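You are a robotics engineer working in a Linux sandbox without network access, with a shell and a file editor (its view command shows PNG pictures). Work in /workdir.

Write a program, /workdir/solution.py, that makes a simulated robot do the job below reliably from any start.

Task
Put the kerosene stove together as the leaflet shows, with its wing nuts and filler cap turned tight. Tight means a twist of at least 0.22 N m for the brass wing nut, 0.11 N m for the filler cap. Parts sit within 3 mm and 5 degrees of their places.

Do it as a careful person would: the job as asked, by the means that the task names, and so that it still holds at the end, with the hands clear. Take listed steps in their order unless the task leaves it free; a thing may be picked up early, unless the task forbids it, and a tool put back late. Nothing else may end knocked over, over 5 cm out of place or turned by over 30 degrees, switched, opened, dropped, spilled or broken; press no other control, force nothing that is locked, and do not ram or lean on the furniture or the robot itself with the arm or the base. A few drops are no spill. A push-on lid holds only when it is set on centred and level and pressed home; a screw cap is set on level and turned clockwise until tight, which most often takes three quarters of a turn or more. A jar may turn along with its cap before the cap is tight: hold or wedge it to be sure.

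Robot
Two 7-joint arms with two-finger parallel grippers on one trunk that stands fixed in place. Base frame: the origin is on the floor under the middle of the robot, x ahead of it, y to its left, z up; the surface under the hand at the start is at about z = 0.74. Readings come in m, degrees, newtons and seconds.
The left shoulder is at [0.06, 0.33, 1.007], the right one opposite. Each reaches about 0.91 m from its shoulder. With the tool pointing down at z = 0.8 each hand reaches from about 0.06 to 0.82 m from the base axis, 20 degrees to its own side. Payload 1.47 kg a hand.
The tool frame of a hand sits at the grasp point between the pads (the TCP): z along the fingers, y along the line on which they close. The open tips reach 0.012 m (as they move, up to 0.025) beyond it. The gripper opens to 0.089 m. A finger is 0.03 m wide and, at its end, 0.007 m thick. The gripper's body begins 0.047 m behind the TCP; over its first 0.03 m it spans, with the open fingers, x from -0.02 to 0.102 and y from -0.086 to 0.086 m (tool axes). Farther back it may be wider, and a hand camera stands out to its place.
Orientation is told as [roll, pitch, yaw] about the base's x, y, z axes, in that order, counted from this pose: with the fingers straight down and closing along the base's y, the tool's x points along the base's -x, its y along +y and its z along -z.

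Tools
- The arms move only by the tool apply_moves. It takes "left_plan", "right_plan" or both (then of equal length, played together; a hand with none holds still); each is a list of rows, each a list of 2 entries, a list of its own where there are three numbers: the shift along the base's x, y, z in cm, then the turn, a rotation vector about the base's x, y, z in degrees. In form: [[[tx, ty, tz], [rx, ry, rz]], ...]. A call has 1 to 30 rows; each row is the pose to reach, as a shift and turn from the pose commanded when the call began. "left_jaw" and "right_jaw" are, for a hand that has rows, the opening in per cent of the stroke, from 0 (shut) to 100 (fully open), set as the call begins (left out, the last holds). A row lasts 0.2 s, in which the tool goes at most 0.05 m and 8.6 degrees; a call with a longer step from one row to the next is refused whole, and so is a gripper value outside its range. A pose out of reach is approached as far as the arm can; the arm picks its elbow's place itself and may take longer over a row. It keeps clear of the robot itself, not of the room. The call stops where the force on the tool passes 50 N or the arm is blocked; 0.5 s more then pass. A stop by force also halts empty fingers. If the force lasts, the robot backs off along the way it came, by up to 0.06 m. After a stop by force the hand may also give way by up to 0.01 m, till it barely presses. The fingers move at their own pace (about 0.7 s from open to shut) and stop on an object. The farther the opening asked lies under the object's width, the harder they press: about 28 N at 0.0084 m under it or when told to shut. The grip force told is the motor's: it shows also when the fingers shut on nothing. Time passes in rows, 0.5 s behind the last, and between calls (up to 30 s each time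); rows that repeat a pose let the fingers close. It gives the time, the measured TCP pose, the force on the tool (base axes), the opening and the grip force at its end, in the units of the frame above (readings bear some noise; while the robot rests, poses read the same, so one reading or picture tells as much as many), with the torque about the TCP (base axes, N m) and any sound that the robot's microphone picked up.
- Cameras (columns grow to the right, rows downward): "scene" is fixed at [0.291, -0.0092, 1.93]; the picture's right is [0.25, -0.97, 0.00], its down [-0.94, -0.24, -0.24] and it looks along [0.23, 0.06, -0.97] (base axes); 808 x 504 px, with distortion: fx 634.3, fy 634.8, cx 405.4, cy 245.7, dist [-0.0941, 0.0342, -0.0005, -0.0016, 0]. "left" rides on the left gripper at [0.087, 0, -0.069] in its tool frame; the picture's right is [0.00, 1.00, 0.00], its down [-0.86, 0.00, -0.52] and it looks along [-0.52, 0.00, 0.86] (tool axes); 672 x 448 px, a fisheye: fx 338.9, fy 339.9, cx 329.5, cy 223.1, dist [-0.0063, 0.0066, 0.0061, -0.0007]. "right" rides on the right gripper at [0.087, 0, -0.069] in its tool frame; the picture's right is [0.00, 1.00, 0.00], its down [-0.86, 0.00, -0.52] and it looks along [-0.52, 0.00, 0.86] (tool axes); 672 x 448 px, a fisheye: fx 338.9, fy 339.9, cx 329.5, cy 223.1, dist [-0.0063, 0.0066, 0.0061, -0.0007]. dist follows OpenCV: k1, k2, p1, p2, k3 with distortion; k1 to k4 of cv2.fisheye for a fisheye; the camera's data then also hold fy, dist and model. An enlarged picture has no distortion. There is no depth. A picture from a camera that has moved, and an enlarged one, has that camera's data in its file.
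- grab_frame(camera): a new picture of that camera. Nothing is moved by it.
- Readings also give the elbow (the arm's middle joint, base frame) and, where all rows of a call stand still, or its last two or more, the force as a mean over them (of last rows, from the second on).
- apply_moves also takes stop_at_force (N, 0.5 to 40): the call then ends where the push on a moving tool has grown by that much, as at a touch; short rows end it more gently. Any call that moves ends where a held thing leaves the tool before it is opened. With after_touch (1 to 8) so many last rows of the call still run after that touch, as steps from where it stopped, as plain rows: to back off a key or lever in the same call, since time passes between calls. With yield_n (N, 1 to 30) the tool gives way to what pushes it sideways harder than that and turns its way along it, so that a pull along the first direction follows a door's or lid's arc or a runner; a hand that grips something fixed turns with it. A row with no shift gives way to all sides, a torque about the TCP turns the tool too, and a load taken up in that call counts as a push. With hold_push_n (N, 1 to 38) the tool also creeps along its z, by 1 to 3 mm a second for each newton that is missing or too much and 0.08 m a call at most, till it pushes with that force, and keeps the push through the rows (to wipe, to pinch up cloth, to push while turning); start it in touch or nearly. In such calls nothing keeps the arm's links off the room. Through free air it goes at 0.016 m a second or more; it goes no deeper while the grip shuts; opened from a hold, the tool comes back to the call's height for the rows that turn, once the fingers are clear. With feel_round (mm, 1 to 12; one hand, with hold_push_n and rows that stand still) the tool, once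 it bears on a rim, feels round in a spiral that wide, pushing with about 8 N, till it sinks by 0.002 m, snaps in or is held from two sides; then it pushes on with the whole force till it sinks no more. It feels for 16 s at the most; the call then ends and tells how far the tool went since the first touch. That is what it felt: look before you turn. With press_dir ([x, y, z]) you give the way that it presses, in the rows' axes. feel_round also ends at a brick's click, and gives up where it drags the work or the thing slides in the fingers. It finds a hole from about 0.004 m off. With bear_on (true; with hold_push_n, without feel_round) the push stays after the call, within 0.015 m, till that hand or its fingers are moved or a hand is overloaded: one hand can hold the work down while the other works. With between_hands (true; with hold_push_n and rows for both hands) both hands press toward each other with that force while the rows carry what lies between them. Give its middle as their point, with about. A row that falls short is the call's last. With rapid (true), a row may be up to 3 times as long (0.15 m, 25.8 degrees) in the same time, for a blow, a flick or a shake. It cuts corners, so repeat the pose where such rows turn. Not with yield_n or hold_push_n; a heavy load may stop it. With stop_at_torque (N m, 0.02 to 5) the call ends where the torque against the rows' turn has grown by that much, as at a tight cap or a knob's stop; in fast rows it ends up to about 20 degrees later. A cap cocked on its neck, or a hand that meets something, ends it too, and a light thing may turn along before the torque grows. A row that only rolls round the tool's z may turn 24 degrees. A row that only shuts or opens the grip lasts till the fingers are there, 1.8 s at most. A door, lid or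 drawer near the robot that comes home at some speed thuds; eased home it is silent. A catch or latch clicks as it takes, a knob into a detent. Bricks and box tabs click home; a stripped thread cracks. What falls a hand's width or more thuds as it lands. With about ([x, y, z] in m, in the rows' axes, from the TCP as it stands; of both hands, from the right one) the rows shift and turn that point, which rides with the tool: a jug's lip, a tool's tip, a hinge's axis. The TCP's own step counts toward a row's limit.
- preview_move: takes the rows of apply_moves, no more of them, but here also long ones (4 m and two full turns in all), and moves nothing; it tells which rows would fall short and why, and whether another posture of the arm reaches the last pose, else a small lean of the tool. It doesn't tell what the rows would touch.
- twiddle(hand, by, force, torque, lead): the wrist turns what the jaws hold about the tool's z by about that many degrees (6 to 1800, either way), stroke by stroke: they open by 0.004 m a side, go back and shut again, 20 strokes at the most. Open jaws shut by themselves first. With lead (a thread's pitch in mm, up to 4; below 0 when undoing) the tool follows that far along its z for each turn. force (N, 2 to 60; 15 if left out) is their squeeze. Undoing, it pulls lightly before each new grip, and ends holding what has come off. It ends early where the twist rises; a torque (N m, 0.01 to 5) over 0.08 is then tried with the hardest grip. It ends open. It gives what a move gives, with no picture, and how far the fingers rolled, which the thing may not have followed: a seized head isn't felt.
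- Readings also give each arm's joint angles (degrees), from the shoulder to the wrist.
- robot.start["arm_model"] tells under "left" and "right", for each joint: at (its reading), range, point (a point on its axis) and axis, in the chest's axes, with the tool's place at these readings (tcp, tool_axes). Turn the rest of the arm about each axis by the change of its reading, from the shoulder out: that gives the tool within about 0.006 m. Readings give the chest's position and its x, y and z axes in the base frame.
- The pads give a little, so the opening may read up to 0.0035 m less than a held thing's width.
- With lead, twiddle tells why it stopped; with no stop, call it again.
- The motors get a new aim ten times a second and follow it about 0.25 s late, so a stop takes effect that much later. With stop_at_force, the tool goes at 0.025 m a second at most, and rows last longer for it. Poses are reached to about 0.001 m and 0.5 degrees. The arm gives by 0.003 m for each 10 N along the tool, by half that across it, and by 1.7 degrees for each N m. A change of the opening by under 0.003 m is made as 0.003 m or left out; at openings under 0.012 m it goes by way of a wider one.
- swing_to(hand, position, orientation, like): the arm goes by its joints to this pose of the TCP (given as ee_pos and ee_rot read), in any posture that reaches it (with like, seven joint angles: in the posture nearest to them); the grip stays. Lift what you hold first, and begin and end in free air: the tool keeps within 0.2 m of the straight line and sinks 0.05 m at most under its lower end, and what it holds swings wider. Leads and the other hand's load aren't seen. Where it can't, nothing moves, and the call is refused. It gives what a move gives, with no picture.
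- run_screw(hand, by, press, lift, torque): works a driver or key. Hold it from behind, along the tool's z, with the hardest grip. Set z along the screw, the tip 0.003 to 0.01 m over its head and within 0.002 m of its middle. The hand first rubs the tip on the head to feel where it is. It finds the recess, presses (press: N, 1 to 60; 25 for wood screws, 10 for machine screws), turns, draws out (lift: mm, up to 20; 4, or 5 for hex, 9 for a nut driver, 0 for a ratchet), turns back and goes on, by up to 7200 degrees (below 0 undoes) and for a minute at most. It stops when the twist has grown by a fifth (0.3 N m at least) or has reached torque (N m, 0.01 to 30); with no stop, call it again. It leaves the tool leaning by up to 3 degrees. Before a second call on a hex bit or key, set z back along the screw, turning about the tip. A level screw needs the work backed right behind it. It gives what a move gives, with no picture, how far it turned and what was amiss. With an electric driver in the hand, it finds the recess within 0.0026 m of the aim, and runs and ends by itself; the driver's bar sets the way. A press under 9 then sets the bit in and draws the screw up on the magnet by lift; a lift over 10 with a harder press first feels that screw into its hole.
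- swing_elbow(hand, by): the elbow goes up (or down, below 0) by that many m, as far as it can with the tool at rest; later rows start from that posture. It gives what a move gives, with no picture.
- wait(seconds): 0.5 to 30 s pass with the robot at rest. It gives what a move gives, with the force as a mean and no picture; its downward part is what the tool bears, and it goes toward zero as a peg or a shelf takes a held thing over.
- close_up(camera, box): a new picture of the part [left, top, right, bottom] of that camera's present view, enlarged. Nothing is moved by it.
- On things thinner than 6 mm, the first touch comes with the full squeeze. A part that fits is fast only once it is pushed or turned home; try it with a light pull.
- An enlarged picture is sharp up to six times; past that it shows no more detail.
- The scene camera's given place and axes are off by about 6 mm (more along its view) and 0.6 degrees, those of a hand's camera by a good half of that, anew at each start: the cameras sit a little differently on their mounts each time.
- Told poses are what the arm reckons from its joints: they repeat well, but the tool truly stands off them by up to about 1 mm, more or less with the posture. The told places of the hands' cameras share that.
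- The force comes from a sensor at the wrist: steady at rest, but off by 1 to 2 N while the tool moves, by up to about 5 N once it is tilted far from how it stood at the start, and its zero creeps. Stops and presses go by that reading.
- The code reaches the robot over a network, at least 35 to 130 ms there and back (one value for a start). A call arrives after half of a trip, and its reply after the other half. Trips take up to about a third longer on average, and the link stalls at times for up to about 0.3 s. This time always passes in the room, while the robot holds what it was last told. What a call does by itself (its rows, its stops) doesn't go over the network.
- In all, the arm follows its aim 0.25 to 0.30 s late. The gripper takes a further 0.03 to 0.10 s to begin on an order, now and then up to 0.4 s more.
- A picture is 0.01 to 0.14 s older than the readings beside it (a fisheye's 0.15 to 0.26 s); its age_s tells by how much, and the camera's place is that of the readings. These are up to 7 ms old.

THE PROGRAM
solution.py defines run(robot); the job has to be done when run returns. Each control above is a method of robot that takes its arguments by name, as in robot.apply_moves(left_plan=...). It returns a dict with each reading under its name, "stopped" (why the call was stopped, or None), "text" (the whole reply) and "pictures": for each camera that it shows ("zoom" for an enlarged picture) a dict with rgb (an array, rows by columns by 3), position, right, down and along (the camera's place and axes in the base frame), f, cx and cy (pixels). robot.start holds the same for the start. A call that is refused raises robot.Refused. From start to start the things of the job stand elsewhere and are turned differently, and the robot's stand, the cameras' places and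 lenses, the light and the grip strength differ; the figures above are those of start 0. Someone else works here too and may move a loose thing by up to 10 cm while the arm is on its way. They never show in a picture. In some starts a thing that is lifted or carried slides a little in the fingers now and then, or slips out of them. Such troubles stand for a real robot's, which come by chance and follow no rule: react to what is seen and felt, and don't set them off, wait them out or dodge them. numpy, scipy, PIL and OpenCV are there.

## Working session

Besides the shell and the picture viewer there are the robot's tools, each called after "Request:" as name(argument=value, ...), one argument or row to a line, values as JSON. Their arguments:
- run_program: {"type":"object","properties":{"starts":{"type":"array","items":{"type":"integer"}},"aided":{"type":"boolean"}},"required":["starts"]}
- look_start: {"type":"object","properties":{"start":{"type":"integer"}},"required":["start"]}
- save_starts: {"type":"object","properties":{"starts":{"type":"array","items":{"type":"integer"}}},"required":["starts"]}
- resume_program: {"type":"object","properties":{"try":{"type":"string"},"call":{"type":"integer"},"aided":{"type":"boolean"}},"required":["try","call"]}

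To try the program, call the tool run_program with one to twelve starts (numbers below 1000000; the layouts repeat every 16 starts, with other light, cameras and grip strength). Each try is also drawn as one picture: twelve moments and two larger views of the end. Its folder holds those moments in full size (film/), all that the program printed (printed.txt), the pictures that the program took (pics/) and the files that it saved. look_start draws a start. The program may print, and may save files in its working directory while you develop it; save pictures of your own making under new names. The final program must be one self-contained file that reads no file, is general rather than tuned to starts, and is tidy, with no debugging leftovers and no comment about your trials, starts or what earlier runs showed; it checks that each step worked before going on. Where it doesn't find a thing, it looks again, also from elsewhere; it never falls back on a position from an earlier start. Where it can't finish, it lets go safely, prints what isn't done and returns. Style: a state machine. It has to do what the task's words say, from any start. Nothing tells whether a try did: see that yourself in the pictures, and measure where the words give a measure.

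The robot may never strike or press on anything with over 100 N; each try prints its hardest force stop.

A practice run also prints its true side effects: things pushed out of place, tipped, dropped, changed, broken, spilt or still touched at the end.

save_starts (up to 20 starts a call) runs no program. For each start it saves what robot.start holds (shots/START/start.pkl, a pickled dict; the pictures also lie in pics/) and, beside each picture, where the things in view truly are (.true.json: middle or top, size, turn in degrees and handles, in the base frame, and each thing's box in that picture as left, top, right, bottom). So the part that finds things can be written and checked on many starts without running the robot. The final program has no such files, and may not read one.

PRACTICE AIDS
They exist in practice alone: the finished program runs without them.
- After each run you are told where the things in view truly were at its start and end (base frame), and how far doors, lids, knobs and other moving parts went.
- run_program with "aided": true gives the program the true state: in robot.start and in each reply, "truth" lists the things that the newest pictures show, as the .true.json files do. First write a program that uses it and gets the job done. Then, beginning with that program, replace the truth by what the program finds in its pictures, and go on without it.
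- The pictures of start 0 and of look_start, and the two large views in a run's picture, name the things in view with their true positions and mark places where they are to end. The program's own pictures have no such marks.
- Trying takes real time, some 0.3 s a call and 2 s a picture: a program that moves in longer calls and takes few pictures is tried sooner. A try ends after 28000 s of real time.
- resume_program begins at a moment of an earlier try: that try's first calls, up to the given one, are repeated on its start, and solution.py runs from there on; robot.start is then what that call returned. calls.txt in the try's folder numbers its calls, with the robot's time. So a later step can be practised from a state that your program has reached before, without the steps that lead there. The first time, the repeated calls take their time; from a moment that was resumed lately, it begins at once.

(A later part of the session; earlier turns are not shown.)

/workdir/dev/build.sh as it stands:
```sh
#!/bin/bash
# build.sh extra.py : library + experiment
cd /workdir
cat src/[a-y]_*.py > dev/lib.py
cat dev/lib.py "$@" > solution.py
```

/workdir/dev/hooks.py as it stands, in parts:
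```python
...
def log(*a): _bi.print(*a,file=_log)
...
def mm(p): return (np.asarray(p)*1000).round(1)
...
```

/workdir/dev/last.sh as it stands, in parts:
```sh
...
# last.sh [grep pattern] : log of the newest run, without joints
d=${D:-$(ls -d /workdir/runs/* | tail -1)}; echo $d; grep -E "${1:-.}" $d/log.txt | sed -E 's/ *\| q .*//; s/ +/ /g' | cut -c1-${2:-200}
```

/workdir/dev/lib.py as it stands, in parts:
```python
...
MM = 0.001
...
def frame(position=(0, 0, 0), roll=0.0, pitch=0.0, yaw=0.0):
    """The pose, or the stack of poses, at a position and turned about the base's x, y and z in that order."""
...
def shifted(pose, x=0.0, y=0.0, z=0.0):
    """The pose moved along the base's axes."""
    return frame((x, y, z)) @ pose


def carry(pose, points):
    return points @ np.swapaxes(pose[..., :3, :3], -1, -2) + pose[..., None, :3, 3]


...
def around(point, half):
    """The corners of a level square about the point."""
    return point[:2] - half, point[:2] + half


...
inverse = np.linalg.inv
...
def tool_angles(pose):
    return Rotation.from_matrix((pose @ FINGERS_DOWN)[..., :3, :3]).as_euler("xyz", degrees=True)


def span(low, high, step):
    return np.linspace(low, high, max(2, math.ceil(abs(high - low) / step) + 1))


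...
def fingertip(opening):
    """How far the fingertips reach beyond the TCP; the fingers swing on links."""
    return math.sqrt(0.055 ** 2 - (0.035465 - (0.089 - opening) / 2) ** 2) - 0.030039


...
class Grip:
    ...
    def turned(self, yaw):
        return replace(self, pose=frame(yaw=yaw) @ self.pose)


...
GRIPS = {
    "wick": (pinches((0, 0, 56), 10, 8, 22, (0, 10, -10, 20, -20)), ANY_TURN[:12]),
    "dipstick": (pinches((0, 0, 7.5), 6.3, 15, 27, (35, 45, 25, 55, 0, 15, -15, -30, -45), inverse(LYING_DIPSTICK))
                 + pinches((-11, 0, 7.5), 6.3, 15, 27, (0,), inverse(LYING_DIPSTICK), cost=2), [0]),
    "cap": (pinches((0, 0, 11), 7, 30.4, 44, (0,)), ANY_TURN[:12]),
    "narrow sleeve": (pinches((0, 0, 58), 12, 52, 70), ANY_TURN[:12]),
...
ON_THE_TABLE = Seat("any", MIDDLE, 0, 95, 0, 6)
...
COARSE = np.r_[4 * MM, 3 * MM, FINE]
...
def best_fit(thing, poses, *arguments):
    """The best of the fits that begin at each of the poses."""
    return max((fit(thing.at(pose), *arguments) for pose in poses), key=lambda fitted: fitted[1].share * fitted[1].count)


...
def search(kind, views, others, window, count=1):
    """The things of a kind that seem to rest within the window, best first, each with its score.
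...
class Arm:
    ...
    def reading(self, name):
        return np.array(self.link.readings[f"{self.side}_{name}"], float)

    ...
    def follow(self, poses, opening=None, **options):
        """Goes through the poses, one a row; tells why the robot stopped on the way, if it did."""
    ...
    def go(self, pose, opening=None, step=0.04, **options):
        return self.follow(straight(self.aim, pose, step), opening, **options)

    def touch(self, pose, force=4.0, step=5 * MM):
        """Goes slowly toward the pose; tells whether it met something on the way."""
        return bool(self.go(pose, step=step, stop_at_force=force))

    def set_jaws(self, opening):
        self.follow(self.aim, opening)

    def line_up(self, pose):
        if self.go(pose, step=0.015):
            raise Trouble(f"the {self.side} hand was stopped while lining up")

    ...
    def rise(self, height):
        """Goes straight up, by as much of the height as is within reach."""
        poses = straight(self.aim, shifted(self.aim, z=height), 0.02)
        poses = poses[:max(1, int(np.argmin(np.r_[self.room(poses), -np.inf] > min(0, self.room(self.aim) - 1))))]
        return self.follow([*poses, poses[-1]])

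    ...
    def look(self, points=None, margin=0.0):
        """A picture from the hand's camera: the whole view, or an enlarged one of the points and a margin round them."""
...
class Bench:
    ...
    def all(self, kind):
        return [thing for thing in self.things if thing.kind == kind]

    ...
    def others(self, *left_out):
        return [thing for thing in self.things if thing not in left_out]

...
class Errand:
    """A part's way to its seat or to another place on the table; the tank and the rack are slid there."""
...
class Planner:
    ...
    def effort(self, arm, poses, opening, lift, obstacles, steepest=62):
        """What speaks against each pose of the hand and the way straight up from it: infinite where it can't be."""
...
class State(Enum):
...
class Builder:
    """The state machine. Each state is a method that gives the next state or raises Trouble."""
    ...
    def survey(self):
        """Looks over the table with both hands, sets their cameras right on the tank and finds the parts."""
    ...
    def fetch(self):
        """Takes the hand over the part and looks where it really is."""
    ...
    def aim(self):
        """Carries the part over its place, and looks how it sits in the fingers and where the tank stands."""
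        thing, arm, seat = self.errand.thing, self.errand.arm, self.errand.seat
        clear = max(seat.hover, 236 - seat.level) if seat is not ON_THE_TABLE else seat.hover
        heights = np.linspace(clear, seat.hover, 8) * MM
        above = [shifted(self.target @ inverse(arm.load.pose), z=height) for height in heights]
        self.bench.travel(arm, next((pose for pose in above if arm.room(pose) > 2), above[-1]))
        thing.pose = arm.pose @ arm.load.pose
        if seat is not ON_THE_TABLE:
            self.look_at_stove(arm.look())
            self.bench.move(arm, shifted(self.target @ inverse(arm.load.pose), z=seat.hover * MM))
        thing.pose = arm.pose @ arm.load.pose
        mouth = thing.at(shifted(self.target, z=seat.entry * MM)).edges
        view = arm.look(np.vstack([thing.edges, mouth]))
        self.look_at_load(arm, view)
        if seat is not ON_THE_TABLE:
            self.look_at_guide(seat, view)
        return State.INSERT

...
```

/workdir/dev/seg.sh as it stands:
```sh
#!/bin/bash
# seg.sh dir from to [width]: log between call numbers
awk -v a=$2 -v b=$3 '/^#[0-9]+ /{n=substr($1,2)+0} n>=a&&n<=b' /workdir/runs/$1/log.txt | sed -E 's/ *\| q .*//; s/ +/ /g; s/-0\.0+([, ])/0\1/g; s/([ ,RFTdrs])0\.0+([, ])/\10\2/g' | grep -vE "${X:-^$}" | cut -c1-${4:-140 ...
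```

```bash
cd /workdir && cat > dev/e23.py <<'EOF'

def run(robot):
    b=Builder(robot); b.survey(); b.seats=[]; B=b.bench; p=B.all('plate')[0]
    for n,rock in enumerate([20,17,23,14,20,26]):
        flat=GRIPS['plate'][0]
        def rocked(turn,angle):
            pivot=frame(yaw=turn)@frame((0,-53*MM,0))
            return pivot@frame((0,0,angle/20*MM),roll=-angle)@inverse(pivot)
        best=None
        for a in b.arms:
            for g in flat:
                for turn in range(0,360,20):
                    h=p.pose@frame(yaw=turn)@g.pose; h2=p.pose@rocked(turn,24)@frame(yaw=turn)@g.pose
                    e=b.planner.effort(a,np.array([h,h2]),0.065,0.1,B.others(p)).sum()
                    if best is None or e<best[0]: best=(e,a,g.turned(turn),turn)
        _,arm,g,turn=best
        e=b.errand=Errand(p,arm,g,p.pose,ON_THE_TABLE,0); score=0
        try:
            while b.fetch() is not State.PICK: pass
            goal=p.pose@e.grip.pose
            arm.line_up(shifted(goal,z=0.012)); arm.touch(shifted(goal,z=-0.005)); arm.set_jaws(0); w=arm.opening; base=arm.aim
            rel=inverse(p.pose)@base
            for lo,hi in ((0,rock/3),(rock/3,2*rock/3),(2*rock/3,rock)):
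                arm.follow([p.pose@rocked(turn,x)@rel for x in span(lo,hi,2)])
            base=arm.aim; w2=arm.opening
            ok=lambda:arm.opening>0.055
            arm.follow([shifted(base,z=z*MM) for z in (1,2,4,7,10,14,18,22,25,25)]); score=0+ok()
            def measure(tag):
                if not ok(): return
                v=arm.look(); F=frame(yaw=turn)
                far=p.pose@F@frame((0,120.5*MM,0))
                starts=[shifted(far@frame(roll=-r)@inverse(far)@p.pose,z=z*MM) for r in (2,4,6) for z in (15,20,25)]
                about=arm.pose@frame((0,0,0.015))
                pose,m=best_fit(p,starts,[v],B.others(p),(MM,MM,4*MM,3,1,1),about,COARSE)
                hand=inverse(pose@F)@arm.pose; tip=fingertip(arm.opening)
                tips=carry(hand,np.array([[0,-arm.opening/2,tip],[0,arm.opening/2,tip]]))
                log('  HELD',tag,m,'tips',mm(tips).tolist(),'angles',tool_angles(hand).round(1),'w',round(arm.opening*1000,2))
            measure('lifted')
            for h in (20,48):
                if ok(): arm.follow([shifted(base,z=(25+z*h)*MM) for z in (1,1,0,0,1,0,1,0,0,0)]); score+=ok()
            measure('shaken')
            for h in (90,140):
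                if ok(): arm.follow([shifted(base,z=(25+z*h)*MM) for z in (1,1,0,0,1,1,0,0,0)],rapid=True); score+=ok()
            measure('rapid')
            log('=====',rock,'R',tool_angles(base).round(1),'w',round(w*1000,1),round(w2*1000,1),round(arm.opening*1000,1),'grip',arm.reading('grip_force'),'score',score)
            if arm.opening>0.05:
                arm.go(base,step=0.005); arm.follow([p.pose@rocked(turn,x)@rel for x in span(rock,8,2)])
            arm.set_jaws(0.072); arm.rise(0.09)
        except Trouble as t: log('>>',t)
        v=arm.look(); f=search('plate',[v],B.others(p),around(p.position,0.08))
        if f: p.pose=f[0][1].pose
EOF
dev/build.sh dev/hooks.py dev/e23.py; grep -h "grip\|w57" runs/036_start*/log.txt | head -0; for s in 49 50 52 60 61 62; do echo $s $(grep -h " w57\.[0-9]/" runs/036_start$s/log.txt | sed -E 's/.*(w57[^ ]*).*/\1/' | head -5); done
```

```text
49 w57.5/25 w57.5/25 w57.5/25 w57.5/24 w57.5/24
50 w57.6/19 w57.6/20
52 w57.6/28 w57.6/28 w57.6/28 w57.6/28 w57.6/27
60 w57.6/28 w57.6/28 w57.6/28 w57.6/28 w57.6/27
61 w57.6/22 w57.6/22 w57.6/22 w57.6/22 w57.6/22
62 w57.6/22 w57.6/22 w57.6/22 w57.6/22 w57.6/21
```

Request:
run_program(
  starts=[50,49],
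)

```text
start 50: the program ran to its end; ended at 222 s after 129 calls; force stops 0; side effects: none; picture: runs/037_start50/film.png
truly, at the start (base frame, m): stove tank middle [0.638, 0.077, 0.845], turned 178.0 degrees; stove wick middle [0.441, 0.343, 0.778], turned -89.0 degrees; stove wick middle [0.441, 0.311, 0.778], turned -89.0 degrees; stove wick middle [0.442, 0.279, 0.778], turned -89.0 degrees; stove wick middle [0.443, 0.247, 0.778], turned -89.0 degrees; stove wick middle [0.443, 0.215, 0.778], turned -89.0 degrees; stove wick middle [0.444, 0.183, 0.778], turned -89.0 degrees; fuel dipstick middle [0.36, 0.344, 0.745], turned 79.0 degrees; narrow flame sleeve middle [0.561, -0.472, 0.774], turned 175.0 degrees; flame spreader middle [0.66, -0.419, 0.754], turned 173.0 degrees; wide flame sleeve middle [0.469, -0.335, 0.779], turned 19.0 degrees; stove chimney middle [0.42, -0.188, 0.782], turned 166.0 degrees; stove top plate middle [0.71, 0.405, 0.746], turned -116.0 degrees; pan ring middle [0.651, -0.25, 0.76], turned 6.0 degrees; brass wing nut middle [0.409, 0.017, 0.749], turned 39.0 degrees; brass wing nut middle [0.483, 0.007, 0.749], turned -67.0 degrees
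truly, at the end (base frame, m): stove tank middle [0.638, 0.077, 0.845], turned 178.0 degrees; stove wick middle [0.441, 0.343, 0.778], turned -89.0 degrees; stove wick middle [0.441, 0.311, 0.778], turned -89.0 degrees; stove wick middle [0.442, 0.279, 0.778], turned -89.0 degrees; stove wick middle [0.443, 0.247, 0.778], turned -89.0 degrees; stove wick middle [0.443, 0.215, 0.778], turned -89.0 degrees; stove wick middle [0.444, 0.183, 0.778], turned -89.0 degrees; fuel dipstick middle [0.36, 0.344, 0.745], turned 79.0 degrees; narrow flame sleeve middle [0.561, -0.472, 0.774], turned 175.0 degrees; flame spreader middle [0.66, -0.419, 0.754], turned 173.0 degrees; wide flame sleeve middle [0.469, -0.335, 0.779], turned 19.0 degrees; stove chimney middle [0.42, -0.188, 0.782], turned 166.0 degrees; stove top plate middle [0.706, 0.424, 0.746], turned -116.0 degrees; pan ring middle [0.651, -0.25, 0.76], turned 6.0 degrees; brass wing nut middle [0.409, 0.017, 0.749], turned 39.0 degrees; brass wing nut middle [0.483, 0.007, 0.749], turned -67.0 degrees

start 49: the program ran to its end; ended at 257 s after 142 calls; force stops 0; side effects: none; picture: runs/037_start49/film.png
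truly, at the start (base frame, m): stove tank middle [0.411, 0.009, 0.845], turned -88.0 degrees; stove wick middle [0.299, 0.357, 0.778], turned -89.0 degrees; stove wick middle [0.299, 0.325, 0.778], turned -89.0 degrees; stove wick middle [0.299, 0.293, 0.778], turned -89.0 degrees; stove wick middle [0.3, 0.261, 0.778], turned -89.0 degrees; stove wick middle [0.3, 0.229, 0.778], turned -89.0 degrees; stove wick middle [0.3, 0.197, 0.778], turned -89.0 degrees; fuel dipstick middle [0.233, 0.414, 0.746], turned -82.0 degrees; narrow flame sleeve middle [0.406, -0.406, 0.774], turned 67.0 degrees; flame spreader middle [0.501, -0.43, 0.754], turned 51.0 degrees; wide flame sleeve middle [0.284, -0.437, 0.779], turned -92.0 degrees; stove chimney middle [0.301, -0.273, 0.782], turned -112.0 degrees; stove top plate middle [0.553, 0.31, 0.746], turned -166.0 degrees; pan ring middle [0.518, -0.229, 0.76], turned -84.0 degrees; brass wing nut middle [0.301, 0.428, 0.749], turned -2.0 degrees; brass wing nut middle [0.243, 0.109, 0.749], turned -87.0 degrees
truly, at the end (base frame, m): stove tank middle [0.411, 0.009, 0.845], turned -88.0 degrees; stove wick middle [0.299, 0.357, 0.778], turned -89.0 degrees; stove wick middle [0.299, 0.325, 0.778], turned -89.0 degrees; stove wick middle [0.299, 0.293, 0.778], turned -89.0 degrees; stove wick middle [0.3, 0.261, 0.778], turned -89.0 degrees; stove wick middle [0.3, 0.229, 0.778], turned -89.0 degrees; stove wick middle [0.3, 0.197, 0.778], turned -89.0 degrees; fuel dipstick middle [0.233, 0.414, 0.746], turned -82.0 degrees; narrow flame sleeve middle [0.406, -0.406, 0.774], turned 67.0 degrees; flame spreader middle [0.501, -0.43, 0.754], turned 51.0 degrees; wide flame sleeve middle [0.284, -0.437, 0.779], turned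 -92.0 degrees; stove chimney middle [0.301, -0.273, 0.782], turned -112.0 degrees; stove top plate middle [0.559, 0.336, 0.746], turned -167.0 degrees; pan ring middle [0.518, -0.229, 0.76], turned -84.0 degrees; brass wing nut middle [0.301, 0.428, 0.749], turned -2.0 degrees; brass wing nut middle [0.243, 0.109, 0.749], turned -87.0 degrees
```

```bash
cd /workdir && for s in 50 49; do echo; grep -E "=====|HELD|>>" runs/037_start$s/log.txt | cut -c1-170; done; X='search|mount' dev/seg.sh 037_start50 40 62 130
```

```text
===== 20 R [ -21.1    0.1 -155.8] w 57.6 0.0 0.0 grip 14.8 score 0
===== 17 R [ -18.2   -0.1 -155.7] w 57.6 0.0 0.0 grip 15.4 score 0
===== 23 R [  24.2    0.2 -175.2] w 57.6 0.0 0.0 grip 17.3 score 0
  HELD lifted M(0.73,131) tips [[-0.7, -63.3, -4.2], [-0.7, -120.6, 9.3]] angles [ 13.3   0.2 180. ] w 58.8
  HELD shaken M(0.75,133) tips [[-0.6, -63.0, -4.0], [-0.4, -120.4, 9.0]] angles [  12.8    0.  -179.8] w 58.8
  HELD rapid M(0.73,133) tips [[0.4, -62.4, -2.7], [0.4, -119.6, 10.6]] angles [  13.     0.3 -179.9] w 58.8
===== 14 R [  15.2    0.  -175.8] w 57.6 58.8 58.8 grip 19.7 score 5
===== 20 R [ -21.1    0.2 -155.6] w 58.0 0.0 0.0 grip 15.7 score 0
===== 26 R [  24.    -0.  -175.6] w 57.6 0.0 0.0 grip 14.7 score 0

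===== 20 R [-21.1   0.1 173.7] w 57.5 15.6 0.0 grip 20.9 score 0
===== 17 R [-18.1  -0.2 172.6] w 57.5 0.0 0.0 grip 20.3 score 0
===== 23 R [-24.3   0.1 173.1] w 57.5 0.0 0.0 grip 20.5 score 0
  HELD lifted M(0.73,125) tips [[0.4, -119.6, 10.0], [0.3, -62.3, -3.1]] angles [-12.9   0.4  -0. ] w 58.8
  HELD shaken M(0.73,124) tips [[0.4, -119.0, 10.1], [0.3, -61.7, -3.1]] angles [-13.    0.4  -0. ] w 58.8
  HELD rapid M(0.76,130) tips [[0.3, -119.2, 10.0], [0.3, -61.8, -3.1]] angles [-12.9   0.4  -0. ] w 58.8
===== 14 R [-14.9   0.  172.9] w 57.5 58.8 58.8 grip 24.9 score 5
===== 20 R [-21.6  -0.1 172.7] w 58.1 0.0 0.0 grip 20.3 score 0
  HELD lifted M(0.91,126) tips [[-0.2, -66.1, -11.4], [0.3, -119.6, 9.5]] angles [  21.4   -0.1 -179.5] w 57.5
  HELD shaken M(0.56,80) tips [[0.6, -64.6, -9.1], [0.1, -117.8, 12.5]] angles [ 22.1   1.  179.9] w 57.5
  HELD rapid M(0.92,127) tips [[0.0, -65.9, -11.1], [0.5, -119.5, 9.8]] angles [  21.3   -0.  -179.5] w 57.5
===== 26 R [  27.     0.1 -167.3] w 57.5 57.5 57.5 grip 25.1 score 5
#41 t76 l10 P573.0,189.1,1022.6 R0,-15.1,-60.0 F0,0.0,-0.2 T-0.02,0,0.01 w88.8/0
== fetch real 103
#43 t99 l18 jaw=73 P674.3,489.5,856.9 R-1.1,-0.1,-155.7 F0,-0.2,0.2 T0.04,-0.01,0 w64.7/0
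 fit review plate M(0.73,350) d-0.2,-0.2,0 r0,0,-0.5 s-0.4
 find_near fetch plate M(0.80,385) d-0.3,-1.1,0 r0,0,-0.1 s0.2
#46 t101 l6 P673.8,489.1,774.2 R-1.1,-0.1,-155.7 F-0.2,-0.1,0.1 T0.02,-0.02,0 w64.7/0
#47 t103 l4 force=4 P673.8,488.9,759.8 R-1.0,0,-155.7 F0.3,0.3,0.6 T-0.02,-0.04,0.01 w64.7/0 the force on the tool chan
#48 t105 l1 jaw=0 P674.6,487.8,761.2 R-0.8,0.1,-156.0 F-0.2,-1.2,3.6 T-0.20,-0.06,-0.07 w57.6/20
#49 t106 l5 P675.1,486.9,764.9 R-7.2,0,-155.8 F-0.3,0.4,0.8 T-0.42,-0.28,-0.02 w58.4/20
#50 t108 l5 P676.3,484.0,768.4 R-14.1,-0.2,-155.8 F-0.5,0.2,1.2 T-0.30,-0.22,-0.01 w58.8/20
#51 t110 l5 P677.6,481.8,772.5 R-21.1,0.1,-155.8 F-0.2,0.2,0.1 T0,-0.04,-0.03 w0.0/15 the held thing left the to
#52 t113 l10 P677.4,481.3,797.8 R-21.1,0.1,-155.8 F-0.2,0.1,0 T0,-0.04,-0.03 w0.0/15
===== 20 R [ -21.1 0.1 -155.8] w 57.6 0 0.0 grip 14.8 score 0
#53 t114 l1 jaw=80.9 P677.4,481.3,797.7 R-21.1,0,-155.8 F-0.2,0.1,0 T0,-0.04,-0.03 w72.0/0
#54 t116 l6 P676.8,481.8,887.9 R-21.1,0.1,-155.8 F0,0.1,0.4 T-0.02,-0.02,-0.03 w72.0/0
== fetch real 145
#56 t118 l4 jaw=73 P672.0,495.7,856.4 R-1.2,-0.2,-155.3 F0.1,0.2,0 T-0.03,0.01,0 w65.3/0
 fit review plate M(0.73,352) d-0.2,-1.1,0 r0,0,-0.4 s-0.3
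 find_near fetch plate M(0.80,381) d-0.7,0,0 r0.1,0,-0.5 s-0.1
#59 t120 l6 P671.2,496.2,773.3 R-1.2,-0.2,-155.8 F-0.1,0.2,0.1 T-0.03,-0.02,0 w65.3/0
#60 t122 l4 force=4 P671.7,496.3,759.8 R-1.1,-0.1,-155.8 F0,0.3,0.8 T-0.02,-0.06,0 w65.3/0 the force on the tool chan
#61 t123 l1 jaw=0 P672.3,494.7,761.3 R-0.9,0,-155.8 F-0.3,-1.3,3.3 T-0.31,-0.13,-0.21 w57.6/20
#62 t125 l4 P672.5,494.4,764.4 R-6.2,0.2,-155.6 F-0.3,0,0.7 T-0.37,-0.25,-0.04 w58.4/20
```

```bash
cd /workdir && sed -i 's/enumerate(\[20,17,23,14,20,26\])/enumerate([12,10,8,13,11,6,14,15,12,9])/; s/span(rock,8,2)/span(rock,0,2)/; s/rocked(turn,24)/rocked(turn,14)/' dev/e23.py && dev/build.sh dev/hooks.py dev/e23.py
```

```text
(no output)
```

Request:
run_program(
  starts=[50,52],
)

```text
start 50: the program ran to its end; ended at 274 s after 178 calls; force stops 0; side effects: none; picture: runs/038_start50/film.png
truly, at the start (base frame, m): stove tank middle [0.638, 0.077, 0.845], turned 178.0 degrees; stove wick middle [0.441, 0.343, 0.778], turned -89.0 degrees; stove wick middle [0.441, 0.311, 0.778], turned -89.0 degrees; stove wick middle [0.442, 0.279, 0.778], turned -89.0 degrees; stove wick middle [0.443, 0.247, 0.778], turned -89.0 degrees; stove wick middle [0.443, 0.215, 0.778], turned -89.0 degrees; stove wick middle [0.444, 0.183, 0.778], turned -89.0 degrees; fuel dipstick middle [0.36, 0.344, 0.745], turned 79.0 degrees; narrow flame sleeve middle [0.561, -0.472, 0.774], turned 175.0 degrees; flame spreader middle [0.66, -0.419, 0.754], turned 173.0 degrees; wide flame sleeve middle [0.469, -0.335, 0.779], turned 19.0 degrees; stove chimney middle [0.42, -0.188, 0.782], turned 166.0 degrees; stove top plate middle [0.71, 0.405, 0.746], turned -116.0 degrees; pan ring middle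 [0.651, -0.25, 0.76], turned 6.0 degrees; brass wing nut middle [0.409, 0.017, 0.749], turned 39.0 degrees; brass wing nut middle [0.483, 0.007, 0.749], turned -67.0 degrees
truly, at the end (base frame, m): stove tank middle [0.638, 0.077, 0.845], turned 178.0 degrees; stove wick middle [0.441, 0.343, 0.778], turned -89.0 degrees; stove wick middle [0.441, 0.311, 0.778], turned -89.0 degrees; stove wick middle [0.442, 0.279, 0.778], turned -89.0 degrees; stove wick middle [0.443, 0.247, 0.778], turned -89.0 degrees; stove wick middle [0.443, 0.215, 0.778], turned -89.0 degrees; stove wick middle [0.444, 0.183, 0.778], turned -89.0 degrees; fuel dipstick middle [0.36, 0.344, 0.745], turned 79.0 degrees; narrow flame sleeve middle [0.561, -0.472, 0.774], turned 175.0 degrees; flame spreader middle [0.66, -0.419, 0.754], turned 173.0 degrees; wide flame sleeve middle [0.469, -0.335, 0.779], turned 19.0 degrees; stove chimney middle [0.42, -0.188, 0.782], turned 166.0 degrees; stove top plate middle [0.707, 0.395, 0.746], turned -150.0 degrees; pan ring middle [0.651, -0.25, 0.76], turned 6.0 degrees; brass wing nut middle [0.409, 0.017, 0.749], turned 39.0 degrees; brass wing nut middle [0.483, 0.007, 0.749], turned -67.0 degrees

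start 52: the program ran to its end; ended at 443 s after 262 calls; force stops 0; side effects: none; picture: runs/038_start52/film.png
truly, at the start (base frame, m): stove tank middle [0.498, 0.05, 0.845], turned -94.0 degrees; stove wick middle [0.342, 0.406, 0.778], turned -88.0 degrees; stove wick middle [0.342, 0.374, 0.778], turned -88.0 degrees; stove wick middle [0.343, 0.342, 0.778], turned -88.0 degrees; stove wick middle [0.344, 0.31, 0.778], turned -88.0 degrees; stove wick middle [0.345, 0.278, 0.778], turned -88.0 degrees; stove wick middle [0.346, 0.246, 0.778], turned -88.0 degrees; fuel dipstick middle [0.312, 0.467, 0.746], turned 71.0 degrees; narrow flame sleeve middle [0.463, -0.431, 0.774], turned 41.0 degrees; flame spreader middle [0.551, -0.403, 0.754], turned 112.0 degrees; wide flame sleeve middle [0.342, -0.399, 0.779], turned 42.0 degrees; stove chimney middle [0.335, -0.161, 0.782], turned -95.0 degrees; stove top plate middle [0.583, 0.352, 0.746], turned -77.0 degrees; pan ring middle [0.552, -0.216, 0.76], turned -95.0 degrees; brass wing nut middle [0.409, 0.457, 0.749], turned -62.0 degrees; brass wing nut middle [0.33, 0.099, 0.749], turned 156.0 degrees
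truly, at the end (base frame, m): stove tank middle [0.498, 0.05, 0.845], turned -94.0 degrees; stove wick middle [0.342, 0.406, 0.778], turned -88.0 degrees; stove wick middle [0.342, 0.374, 0.778], turned -88.0 degrees; stove wick middle [0.343, 0.342, 0.778], turned -88.0 degrees; stove wick middle [0.344, 0.31, 0.778], turned -88.0 degrees; stove wick middle [0.345, 0.278, 0.778], turned -88.0 degrees; stove wick middle [0.346, 0.246, 0.778], turned -88.0 degrees; fuel dipstick middle [0.312, 0.467, 0.746], turned 71.0 degrees; narrow flame sleeve middle [0.463, -0.431, 0.774], turned 41.0 degrees; flame spreader middle [0.551, -0.403, 0.754], turned 112.0 degrees; wide flame sleeve middle [0.342, -0.399, 0.779], turned 42.0 degrees; stove chimney middle [0.335, -0.161, 0.782], turned -95.0 degrees; stove top plate middle [0.578, 0.354, 0.746], turned -77.0 degrees; pan ring middle [0.552, -0.216, 0.76], turned -95.0 degrees; brass wing nut middle [0.409, 0.457, 0.749], turned -62.0 degrees; brass wing nut middle [0.33, 0.099, 0.749], turned 156.0 degrees
```

```bash
cd /workdir && for s in 50 52; do echo; grep -E "=====|HELD (lifted|rapid)|>>" runs/038_start$s/log.txt | sed -E 's/ +/ /g' | cut -c1-170; done
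```

```text
===== 12 R [ -13.2 -0. -116. ] w 6.0 6.8 6.0 grip 19.4 score 0
===== 10 R [-11.2 0. -89.8] w 57.6 58.4 0.0 grip 16.2 score 0
===== 8 R [ -9.2 0.1 -89.2] w 57.6 58.4 9.2 grip 3.0 score 0
===== 13 R [-14.2 0. -89.2] w 57.6 0.0 0.0 grip 15.5 score 0
===== 11 R [-12.1 0.2 -88.7] w 57.6 58.8 0.0 grip 14.6 score 0
===== 6 R [ -7.2 0.1 -89.2] w 57.6 58.4 3.2 grip 3.5 score 0
===== 14 R [-15.2 -0.1 -89.4] w 57.6 0.0 0.0 grip 16.4 score 0
===== 15 R [-15.4 0.1 -89.3] w 57.6 0.0 0.0 grip 16.0 score 0
 HELD lifted M(0.76,159) tips [[0.3, -118.9, 8.2], [0.5, -61.1, -2.3]] angles [-10.3 0.2 -0.3] w 58.8
===== 12 R [ -13. 0.1 -149.1] w 57.6 58.8 0.0 grip 15.4 score 4
===== 9 R [ -10.1 -0. -149.9] w 57.6 58.4 0.0 grip 13.9 score 0

 HELD lifted M(0.85,170) tips [[-0.2, -61.8, -1.5], [-0.0, -119.2, 9.1]] angles [ 10.5 0.4 -179.7] w 58.4
 HELD rapid M(0.84,173) tips [[-0.1, -62.0, -0.5], [0.1, -119.5, 9.5]] angles [ 9.9 0.6 -179.7] w 58.4
===== 12 R [ 13. 0. -177.2] w 57.6 58.4 58.4 grip 28.0 score 5
 HELD lifted M(0.80,192) tips [[-0.3, -119.3, 8.8], [-0.2, -61.7, -1.2]] angles [-9.9 -0.2 -0.1] w 58.4
 HELD rapid M(0.78,190) tips [[-0.6, -118.9, 9.0], [-0.4, -61.4, -0.8]] angles [-9.6 -0.1 -0.2] w 58.4
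===== 10 R [ -11. -0.3 -177. ] w 57.6 58.4 58.4 grip 28.1 score 5
 HELD lifted M(0.83,182) tips [[-0.3, -61.6, -1.3], [-0.1, -119.5, 6.1]] angles [ 7.3 0.5 -179.7] w 58.4
 HELD rapid M(0.84,185) tips [[-0.6, -62.1, -1.2], [-0.5, -120.1, 6.0]] angles [ 7.1 0.4 -179.9] w 58.4
===== 8 R [ 9.1 -0. -176.5] w 57.6 58.4 58.4 grip 28.0 score 5
 HELD lifted M(0.86,170) tips [[-0.1, -61.7, -1.4], [-0.0, -119.4, 9.8]] angles [ 11. 0.8 -179.7] w 58.8
 HELD rapid M(0.87,177) tips [[-0.3, -61.9, -0.9], [-0.2, -119.4, 9.5]] angles [ 10.2 0.8 -179.8] w 58.4
===== 13 R [ 14. -0. -176.3] w 57.6 58.8 58.4 grip 27.7 score 5
 HELD lifted M(0.86,174) tips [[0.4, -61.5, -1.2], [0.7, -118.9, 9.1]] angles [ 10.2 0.5 -179.6] w 58.4
 HELD rapid M(0.84,171) tips [[0.2, -61.3, -1.1], [0.5, -118.8, 9.2]] angles [ 10.2 0.5 -179.6] w 58.4
===== 11 R [ 12.2 0. -176.2] w 57.6 58.4 58.4 grip 27.6 score 5
 HELD lifted M(0.83,188) tips [[-0.1, -61.7, -1.1], [0.0, -119.4, 4.7]] angles [ 5.8 0.5 -179.8] w 58.0
 HELD rapid M(0.81,186) tips [[-0.1, -61.8, -0.5], [0.1, -119.5, 5.4]] angles [ 5.8 0.4 -179.8] w 58.0
===== 6 R [ 7.2 0.1 -176.1] w 57.6 58.0 58.0 grip 27.6 score 5
 HELD lifted M(0.81,153) tips [[0.1, -61.9, -3.5], [0.6, -119.3, 9.4]] angles [ 12.7 0.2 -179.5] w 58.8
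 HELD rapid M(0.81,153) tips [[0.2, -62.1, -3.5], [0.7, -119.4, 9.5]] angles [ 12.8 0.2 -179.5] w 58.8
===== 14 R [ 15.3 -0.1 -176.2] w 57.6 58.8 58.8 grip 27.5 score 5
 HELD lifted M(0.73,155) tips [[-0.5, -118.9, 10.1], [-0.3, -61.8, -3.9]] angles [-13.8 0.5 -0.3] w 58.8
 HELD rapid M(0.76,159) tips [[0.1, -119.1, 9.7], [0.1, -62.0, -4.4]] angles [-13.8 0. 0. ] w 58.8
===== 15 R [ -16.1 -0. -176.5] w 57.6 58.8 58.8 grip 27.6 score 5
 HELD lifted M(0.82,163) tips [[0.0, -62.2, -1.6], [0.3, -119.7, 8.9]] angles [ 10.4 0.4 -179.7] w 58.4
 HELD rapid M(0.83,169) tips [[0.1, -61.9, -1.2], [0.3, -119.4, 9.1]] angles [ 10.1 0.4 -179.7] w 58.4
===== 12 R [ 12.8 -0. -176.5] w 57.6 58.4 58.4 grip 27.9 score 5
 HELD lifted M(0.78,191) tips [[0.2, -119.3, 6.8], [0.1, -61.5, -1.4]] angles [-8. -0.4 0.1] w 58.4
 HELD rapid M(0.77,191) tips [[0.2, -119.1, 7.2], [0.1, -61.2, -0.7]] angles [-7.8 -0.2 0.1] w 58.4
===== 9 R [ -9.9 -0.4 -177.2] w 57.6 58.4 58.4 grip 27.4 score 5
```

```bash
cd /workdir && for d in runs/037_* runs/038_*; do cp -al $d/pics $d/kept; done; grep -H "look_at_load dipstick" runs/03[1-6]_*/log.txt | sed -E 's/runs.//; s/.log.txt:/ /; s/ +/ /g'; echo; grep -H "best_fit look_at_load" runs/03[1-6]_*/log.txt -B1 | grep -v "^--" | grep -v dipstick | sed -E 's/runs.//; s/.log.txt[:-]/ /; s/look_at_load//; s/ +/ /g' | paste - - | sed -E 's/\t[^ ]+ best_fit [a-z ]+/ => /' | head -70
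```

```text
031_start33 fit look_at_load dipstick M(0.89,58) d0.6,0.5,1.7 r0.0,-1.9,0.3 s-0.0
031_start33 fit look_at_load dipstick M(0.93,71) d-0.7,0.5,-0.4 r0.0,-0.2,0.0 s0.0
031_start36 fit look_at_load dipstick M(0.92,77) d-0.2,-0.3,-0.0 r0.0,0.2,0.1 s-0.0
031_start40 fit look_at_load dipstick M(0.88,73) d0.2,-0.2,0.3 r0.2,0.3,0.3 s-0.6
031_start44 fit look_at_load dipstick M(0.93,74) d-0.3,-0.1,-0.1 r-0.1,0.0,-0.1 s-0.3
036_start49 fit look_at_load dipstick M(0.89,58) d-0.1,0.1,0.3 r-0.0,-0.5,-0.2 s0.3
036_start49 fit look_at_load dipstick M(0.94,74) d0.1,-0.1,0.1 r-0.0,0.1,-0.0 s-0.5
036_start50 fit look_at_load dipstick M(0.97,74) d-0.4,0.2,-0.0 r-0.6,0.7,-0.8 s-0.2
036_start51 fit look_at_load dipstick M(0.81,38) d-0.4,-0.7,0.6 r0.4,-0.5,-0.5 s-2.3
036_start52 fit look_at_load dipstick M(0.81,66) d-0.0,-0.1,-0.0 r0.1,0.3,0.2 s0.3
036_start55 fit look_at_load dipstick M(0.80,57) d0.2,-0.0,0.8 r-0.1,-1.0,-0.7 s0.3
036_start55 fit look_at_load dipstick M(0.90,74) d0.7,-0.1,0.5 r0.3,0.6,0.4 s-0.1
036_start59 fit look_at_load dipstick M(0.66,31) d-0.1,-0.1,0.5 r-0.1,-0.2,0.1 s-2.2
036_start59 best_fit look_at_load dipstick M(0.94,46) d-3.5,-0.6,3.4 r0.4,2.0,-0.5 s-1.4
036_start60 fit look_at_load dipstick M(0.83,65) d-0.1,0.3,0.1 r-0.0,0.5,-0.0 s-0.1
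036_start61 fit look_at_load dipstick M(0.95,62) d0.9,0.5,0.9 r0.0,1.4,0.0 s-0.6
036_start62 fit look_at_load dipstick M(0.87,46) d-0.9,-0.1,0.8 r0.0,-1.4,-0.0 s-1.7

031_start33 fit wick M(0.79,69) d-0.3,0.3,0.1 r0.4,-0.7,0.1 s-0.4 => M(0.79,77) d-2.0,0.4,2.8 r-0.1,0.2,-0.0 s-0.8
031_start33 fit wick M(0.70,69) d-1.2,0.2,0.1 r-0.1,-0.8,0.0 s-1.1 => M(0.76,74) d-2.5,0.3,2.3 r0.0,0.1,-0.0 s-1.2
031_start33 fit wick M(0.79,77) d-0.8,-0.3,0.1 r0.5,-0.8,0.0 s-0.6 => M(0.80,78) d-1.7,-0.3,1.8 r0.3,0.0,0.0 s-1.0
031_start33 fit spreader M(0.75,53) d0.3,0.4,-0.0 r-0.7,0.0,-0.0 s0.7 => M(0.80,56) d1.2,0.4,-1.2 r-0.8,-0.4,0.3 s-0.3
031_start33 fit plate M(0.78,248) d-0.1,0.4,-0.5 r-0.1,-0.1,0.3 s0.0 => M(0.78,248) d0.0,0.4,-0.6 r-0.1,-0.1,0.3 s0.1
031_start36 fit wick M(0.80,71) d-1.1,0.8,0.0 r-0.2,-0.7,-0.0 s-0.9 => M(0.82,72) d-5.1,0.9,6.2 r-0.3,-6.1,-0.0 s-1.1
031_start36 fit wick M(0.76,70) d0.2,0.1,0.0 r0.4,0.3,-0.0 s-0.5 => M(0.87,85) d-2.5,0.3,1.8 r0.0,-7.3,0.0 s-0.9
031_start36 fit wick M(0.70,69) d-1.7,-0.0,-0.1 r-0.1,-1.3,-0.0 s-0.7 => M(0.83,81) d-2.8,-0.0,1.8 r-0.1,-0.2,-0.0 s-1.1
031_start36 fit spreader M(0.68,45) d-0.7,0.6,-0.5 r-0.0,-0.1,-0.0 s0.7 => M(0.75,49) d-0.8,0.6,-0.4 r-0.2,-0.0,-0.0 s-0.4
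031_start36 fit pan ring M(0.74,193) d-1.7,0.0,1.6 r0.1,-2.1,-0.0 s0.1 => M(0.70,176) d-1.5,-0.0,1.5 r0.1,-2.7,-0.4 s0.0
031_start38 fit wick M(0.77,75) d0.0,0.3,-0.1 r-0.4,0.4,0.0 s-0.2 => M(0.81,69) d-2.7,0.2,0.6 r0.1,-7.8,0.0 s-0.4
031_start38 fit wick M(0.79,77) d-2.2,0.0,-0.3 r-0.4,-1.7,-0.0 s0.1 => M(0.82,80) d-4.0,-0.1,3.1 r-0.1,0.3,0.0 s-0.0
031_start39 fit nut M(0.24,36) d-0.4,-0.2,-0.1 r-0.1,-0.4,-0.2 s-0.7 => M(0.80,115) d0.0,2.9,1.1 r-0.6,0.6,-0.2 s1.0
031_start40 fit wick M(0.73,72) d-0.2,-0.3,0.0 r0.4,-0.5,0.0 s0.2 => M(0.96,94) d-2.9,0.0,5.1 r-0.3,0.6,-0.0 s-1.1
031_start40 fit wick M(0.76,66) d-1.0,0.3,-0.1 r0.4,-0.6,0.0 s-0.4 => M(0.79,77) d-3.0,0.5,2.0 r-0.3,-0.4,-0.0 s-0.4
031_start40 fit spreader M(0.76,51) d0.1,0.7,0.1 r-0.1,-0.1,0.0 s-0.2 => M(0.80,55) d0.8,0.7,-0.0 r-0.5,-1.9,-0.0 s-0.6
031_start40 fit plate M(0.75,240) d-0.8,0.5,0.9 r0.2,-1.2,0.2 s-0.3 => M(0.80,256) d-0.8,0.6,1.1 r0.6,-1.1,0.3 s0.1
031_start40 fit pan ring M(0.54,104) d1.6,0.3,0.7 r0.0,1.1,-0.0 s0.3 => M(0.66,127) d1.1,0.4,3.6 r-0.1,2.0,-0.2 s-0.1
031_start44 fit wick M(0.77,75) d-0.2,0.1,0.3 r-0.2,-0.6,0.0 s-0.8 => M(0.87,85) d10.8,-0.2,1.7 r0.5,14.9,-0.1 s-1.2
031_start44 fit wick M(0.66,65) d0.2,0.3,-0.8 r-0.2,1.2,0.1 s0.9 => M(0.95,93) d-10.2,0.4,2.2 r-0.3,-7.9,0.0 s-0.0
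031_start44 fit wick M(0.79,73) d-1.3,-0.1,-0.1 r-0.4,-1.2,-0.0 s-0.2 => M(0.82,73) d-5.1,-0.1,5.9 r-0.5,-6.6,-0.0 s-1.3
031_start44 fit wick M(0.76,74) d-0.8,-0.0,0.5 r-0.2,-1.4,-0.0 s-1.2 => M(0.84,82) d-2.1,-0.0,2.1 r-0.2,-6.0,-0.0 s-1.4
031_start44 fit wick M(0.80,78) d-0.8,-0.2,0.3 r0.2,-1.2,0.0 s-0.7 => M(0.87,85) d-1.9,-0.2,2.0 r0.2,-1.0,0.0 s-0.9
031_start44 fit wick M(0.75,69) d-1.2,-0.6,0.1 r0.3,-1.0,-0.1 s-0.3 => M(0.92,87) d-2.0,-0.7,2.1 r0.3,0.2,-0.0 s-0.2
031_start44 fit cap M(0.55,44) d0.4,-0.5,0.1 r-2.5,-0.6,-0.0 s0.9 => M(0.96,72) d1.3,-1.6,-0.4 r-0.2,-0.2,0.0 s-1.7
031_start44 fit chimney M(0.47,105) d0.5,-0.2,-0.2 r-0.2,1.0,0.0 s0.1 => M(0.90,201) d-2.0,0.6,1.2 r-0.8,0.0,0.0 s-0.1
031_start44 fit plate M(0.77,242) d-0.4,-0.2,0.3 r0.1,-0.2,-0.1 s-0.0 => M(0.77,242) d-0.5,-0.1,0.3 r0.1,-0.2,-0.1 s-0.1
031_start45 fit wick M(0.70,69) d0.6,-0.3,0.3 r0.4,0.4,-0.0 s-0.7 => M(0.81,79) d-4.6,-0.3,5.8 r0.3,-6.4,0.0 s-1.0
031_start45 fit wick M(0.76,74) d-1.1,0.5,0.1 r-0.4,-1.1,-0.0 s-0.8 => M(0.91,89) d-2.1,0.5,1.9 r-0.5,-0.4,-0.0 s-0.8
031_start45 fit wick M(0.79,69) d-1.7,-0.1,-0.2 r0.1,-1.7,-0.0 s0.3 => M(0.84,72) d-1.3,-0.1,-1.1 r0.0,-2.5,-0.0 s-0.5
031_start45 fit wick M(0.70,57) d0.3,-0.2,-0.0 r-0.6,0.2,0.0 s0.3 => M(0.96,78) d-1.6,-0.2,-4.0 r-0.6,-5.9,0.1 s-0.3
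032_start33 fit plate M(0.65,192) d1.2,-0.9,0.3 r0.3,0.5,0.5 s-0.3 => M(0.77,226) d1.3,-1.4,2.1 r1.3,-0.1,0.3 s-0.1
032_start33 fit plate M(0.14,41) d-0.6,-0.1,-0.1 r0.1,1.3,-0.3 s-0.0 => M(0.22,75) d2.9,-0.1,0.7 r-0.0,17.1,0.0 s-0.0
032_start33 fit plate M(0.63,208) d0.6,0.9,-0.0 r-0.8,-0.0,0.1 s-0.3 => M(0.76,248) d0.8,1.3,1.0 r-1.5,0.0,0.4 s-0.0
036_start49 fit spreader M(0.71,50) d0.2,-0.1,0.1 r0.0,-0.1,0.0 s0.3 => M(0.72,53) d0.6,-0.1,-0.6 r-1.3,-3.5,0.1 s-0.5
036_start49 fit chimney M(0.55,124) d0.3,-0.4,0.3 r0.6,-0.8,0.0 s0.2 => M(0.87,196) d1.9,-0.6,0.7 r0.7,0.1,-0.0 s-0.1
036_start49 fit plate M(0.77,242) d-0.3,0.3,-0.1 r0.0,0.1,0.8 s0.1 => M(0.76,240) d-0.2,0.2,-0.2 r0.0,0.1,0.9 s0.2
036_start49 fit pan ring M(0.67,128) d0.7,0.3,0.3 r-0.0,0.7,-0.5 s0.2 => M(0.65,131) d0.9,-0.1,-1.3 r0.6,-0.4,-0.3 s-0.0
036_start50 fit wick M(0.72,49) d-0.2,-0.1,-0.3 r-0.1,0.1,0.0 s0.8 => M(0.91,64) d-3.8,-0.2,-2.2 r0.2,-5.2,0.0 s-0.1
036_start50 fit chimney M(0.55,124) d-0.2,1.1,0.2 r-1.1,0.0,-0.0 s0.5 => M(0.84,191) d0.4,1.4,0.8 r-1.4,0.3,0.0 s-0.2
036_start51 fit nut M(0.54,76) d0.2,0.2,0.2 r0.0,0.5,0.8 s0.0 => M(0.87,129) d1.9,0.3,1.3 r-0.1,0.7,0.8 s0.1
036_start51 fit wick M(0.79,52) d-0.0,-0.1,-0.0 r0.4,-0.0,-0.0 s0.2 => M(0.93,63) d-2.1,0.0,-3.0 r0.1,-5.4,0.0 s-0.0
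036_start51 fit wide sleeve M(0.30,54) d1.1,0.9,0.0 r-0.6,-0.4,-0.2 s-0.1 => M(0.94,171) d4.3,2.5,-0.7 r-1.9,-0.9,-0.7 s0.2
036_start52 fit wick M(0.75,39) d-0.4,-0.1,-0.1 r0.5,-0.1,-0.1 s0.2 => M(0.89,50) d-6.7,0.2,-0.9 r0.2,-8.1,0.2 s-0.1
036_start52 fit wick M(0.61,40) d-0.3,0.3,-0.3 r-0.2,0.2,0.0 s0.6 => M(0.66,45) d-4.5,0.7,2.7 r-0.6,0.0,0.0 s-0.1
036_start52 fit wick M(0.61,40) d0.2,0.3,0.0 r-0.2,0.1,0.0 s0.1 => M(0.79,57) d-4.2,0.4,-3.5 r0.0,-7.6,0.0 s-0.2
036_start52 fit wick M(0.76,39) d-0.1,0.3,-0.2 r0.3,0.1,-0.0 s0.3 => M(0.84,46) d-5.0,0.7,-1.6 r0.0,-6.1,0.0 s-0.2
036_start52 fit wick M(0.73,48) d-0.3,0.0,-0.2 r0.6,0.1,0.0 s0.2 => M(0.82,54) d0.9,-0.0,-2.8 r0.7,-1.2,0.0 s-0.3
036_start52 fit spreader M(0.74,48) d0.0,0.5,-0.1 r0.2,-0.2,0.0 s0.7 => M(0.82,55) d-0.1,0.5,-0.0 r0.5,-0.1,0.0 s-0.2
036_start52 fit pan ring M(0.69,168) d0.1,0.0,0.2 r0.0,-0.6,-0.3 s0.1 => M(0.70,170) d0.2,0.1,0.1 r0.1,-0.7,-0.3 s0.0
036_start54 fit wick M(0.69,44) d0.2,-0.1,0.1 r0.8,-0.0,0.0 s-0.0 => M(0.84,49) d-3.9,0.3,-0.5 r0.5,-4.8,0.0 s-0.2
036_start54 fit wick M(0.80,43) d-0.3,-0.1,-0.2 r0.6,0.1,0.0 s0.4 => M(0.93,53) d0.6,-0.1,-3.1 r0.6,-1.7,0.0 s-0.0
036_start54 fit wick M(0.72,49) d-0.1,0.0,-0.0 r0.4,0.0,0.0 s0.0 => M(0.76,53) d-1.3,0.1,-2.5 r0.3,-3.7,0.0 s-0.4
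036_start54 fit wick M(0.78,52) d-0.1,0.3,0.0 r0.2,-0.2,0.0 s-0.1 => M(0.80,64) d-5.8,0.6,-3.2 r-0.1,-8.8,-0.0 s-0.1
036_start54 fit wick M(0.71,49) d-0.1,-0.4,-0.1 r0.8,0.0,-0.0 s0.1 => M(0.89,64) d-3.8,-0.1,-3.1 r0.5,-6.5,0.0 s-0.1
036_start60 fit wide sleeve M(0.71,134) d-0.1,0.5,0.3 r-0.5,0.1,-0.0 s-0.0 => M(0.73,138) d0.1,0.5,0.2 r-0.5,0.2,-0.0 s-0.1
036_start60 fit chimney M(0.78,174) d-0.7,0.2,0.6 r-0.5,-0.1,0.0 s-0.3 => M(0.78,174) d-0.8,0.2,0.8 r-0.5,-0.1,0.0 s-0.2
036_start60 fit plate M(0.72,221) d0.6,0.2,0.2 r-0.1,-0.2,0.1 s-0.0 => M(0.74,226) d0.6,0.1,0.3 r-0.2,-0.0,0.1 s-0.2
036_start60 fit nut M(0.55,87) d0.1,-0.2,0.2 r0.9,-0.2,1.4 s-1.0 => M(0.65,100) d-0.0,-0.3,0.8 r1.5,4.1,3.5 s-0.7
036_start60 fit pan ring M(0.66,148) d0.0,-0.4,-0.0 r0.1,0.0,0.5 s-0.0 => M(0.65,147) d0.1,-0.5,0.0 r-0.0,-0.1,0.5 s-0.0
036_start61 fit wick M(0.68,45) d-0.0,-0.1,0.1 r0.2,-0.2,0.0 s0.0 => M(0.91,60) d0.8,0.1,-2.3 r-0.3,-1.8,-0.0 s-0.1
036_start61 fit wick M(0.76,50) d-0.3,0.2,-0.3 r-0.3,0.1,-0.0 s0.6 => M(0.85,57) d-0.2,0.4,-3.2 r-0.7,-2.6,-0.0 s-0.2
036_start61 fit wick M(0.77,51) d-0.3,0.3,-0.1 r-0.3,-0.1,-0.0 s0.2 => M(0.87,59) d0.5,0.5,-2.8 r-0.8,-2.0,-0.0 s-0.1
036_start61 fit wick M(0.74,49) d-0.1,0.4,-0.1 r-0.1,-0.1,0.0 s0.2 => M(0.88,61) d-1.8,0.5,-2.8 r-0.6,-4.5,-0.0 s0.0
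036_start61 fit chimney M(0.52,117) d-1.4,0.8,-0.1 r-0.4,-0.2,0.0 s0.4 => M(0.88,194) d-1.3,1.3,1.0 r-0.8,0.0,0.0 s0.1
036_start61 fit pan ring M(0.57,128) d-0.6,0.1,0.4 r-0.1,-0.2,0.1 s-0.1 => M(0.58,130) d-0.7,-0.0,0.4 r-0.3,-0.2,-0.1 s0.0
036_start62 fit wick M(0.67,44) d-0.4,0.2,-0.3 r0.2,0.2,-0.0 s0.5 => M(0.80,48) d-6.0,0.2,-1.3 r0.6,-10.8,0.0 s-0.3
036_start62 fit wick M(0.65,43) d-0.3,-0.1,-0.3 r0.2,0.2,0.0 s0.3 => M(0.88,51) d-2.0,-0.2,-1.5 r0.7,-2.7,0.2 s-0.0
036_start62 fit wick M(0.71,47) d-0.4,0.2,-0.4 r-0.0,0.3,-0.0 s0.5 => M(0.90,52) d-4.0,0.2,-1.5 r0.5,-4.3,0.0 s-0.2
036_start62 fit pan ring M(0.30,76) d-0.2,0.5,0.5 r-0.1,-1.1,-0.1 s0.2 => M(0.68,178) d-3.5,0.1,10.3 r0.1,-10.0,-0.6 s0.0
```

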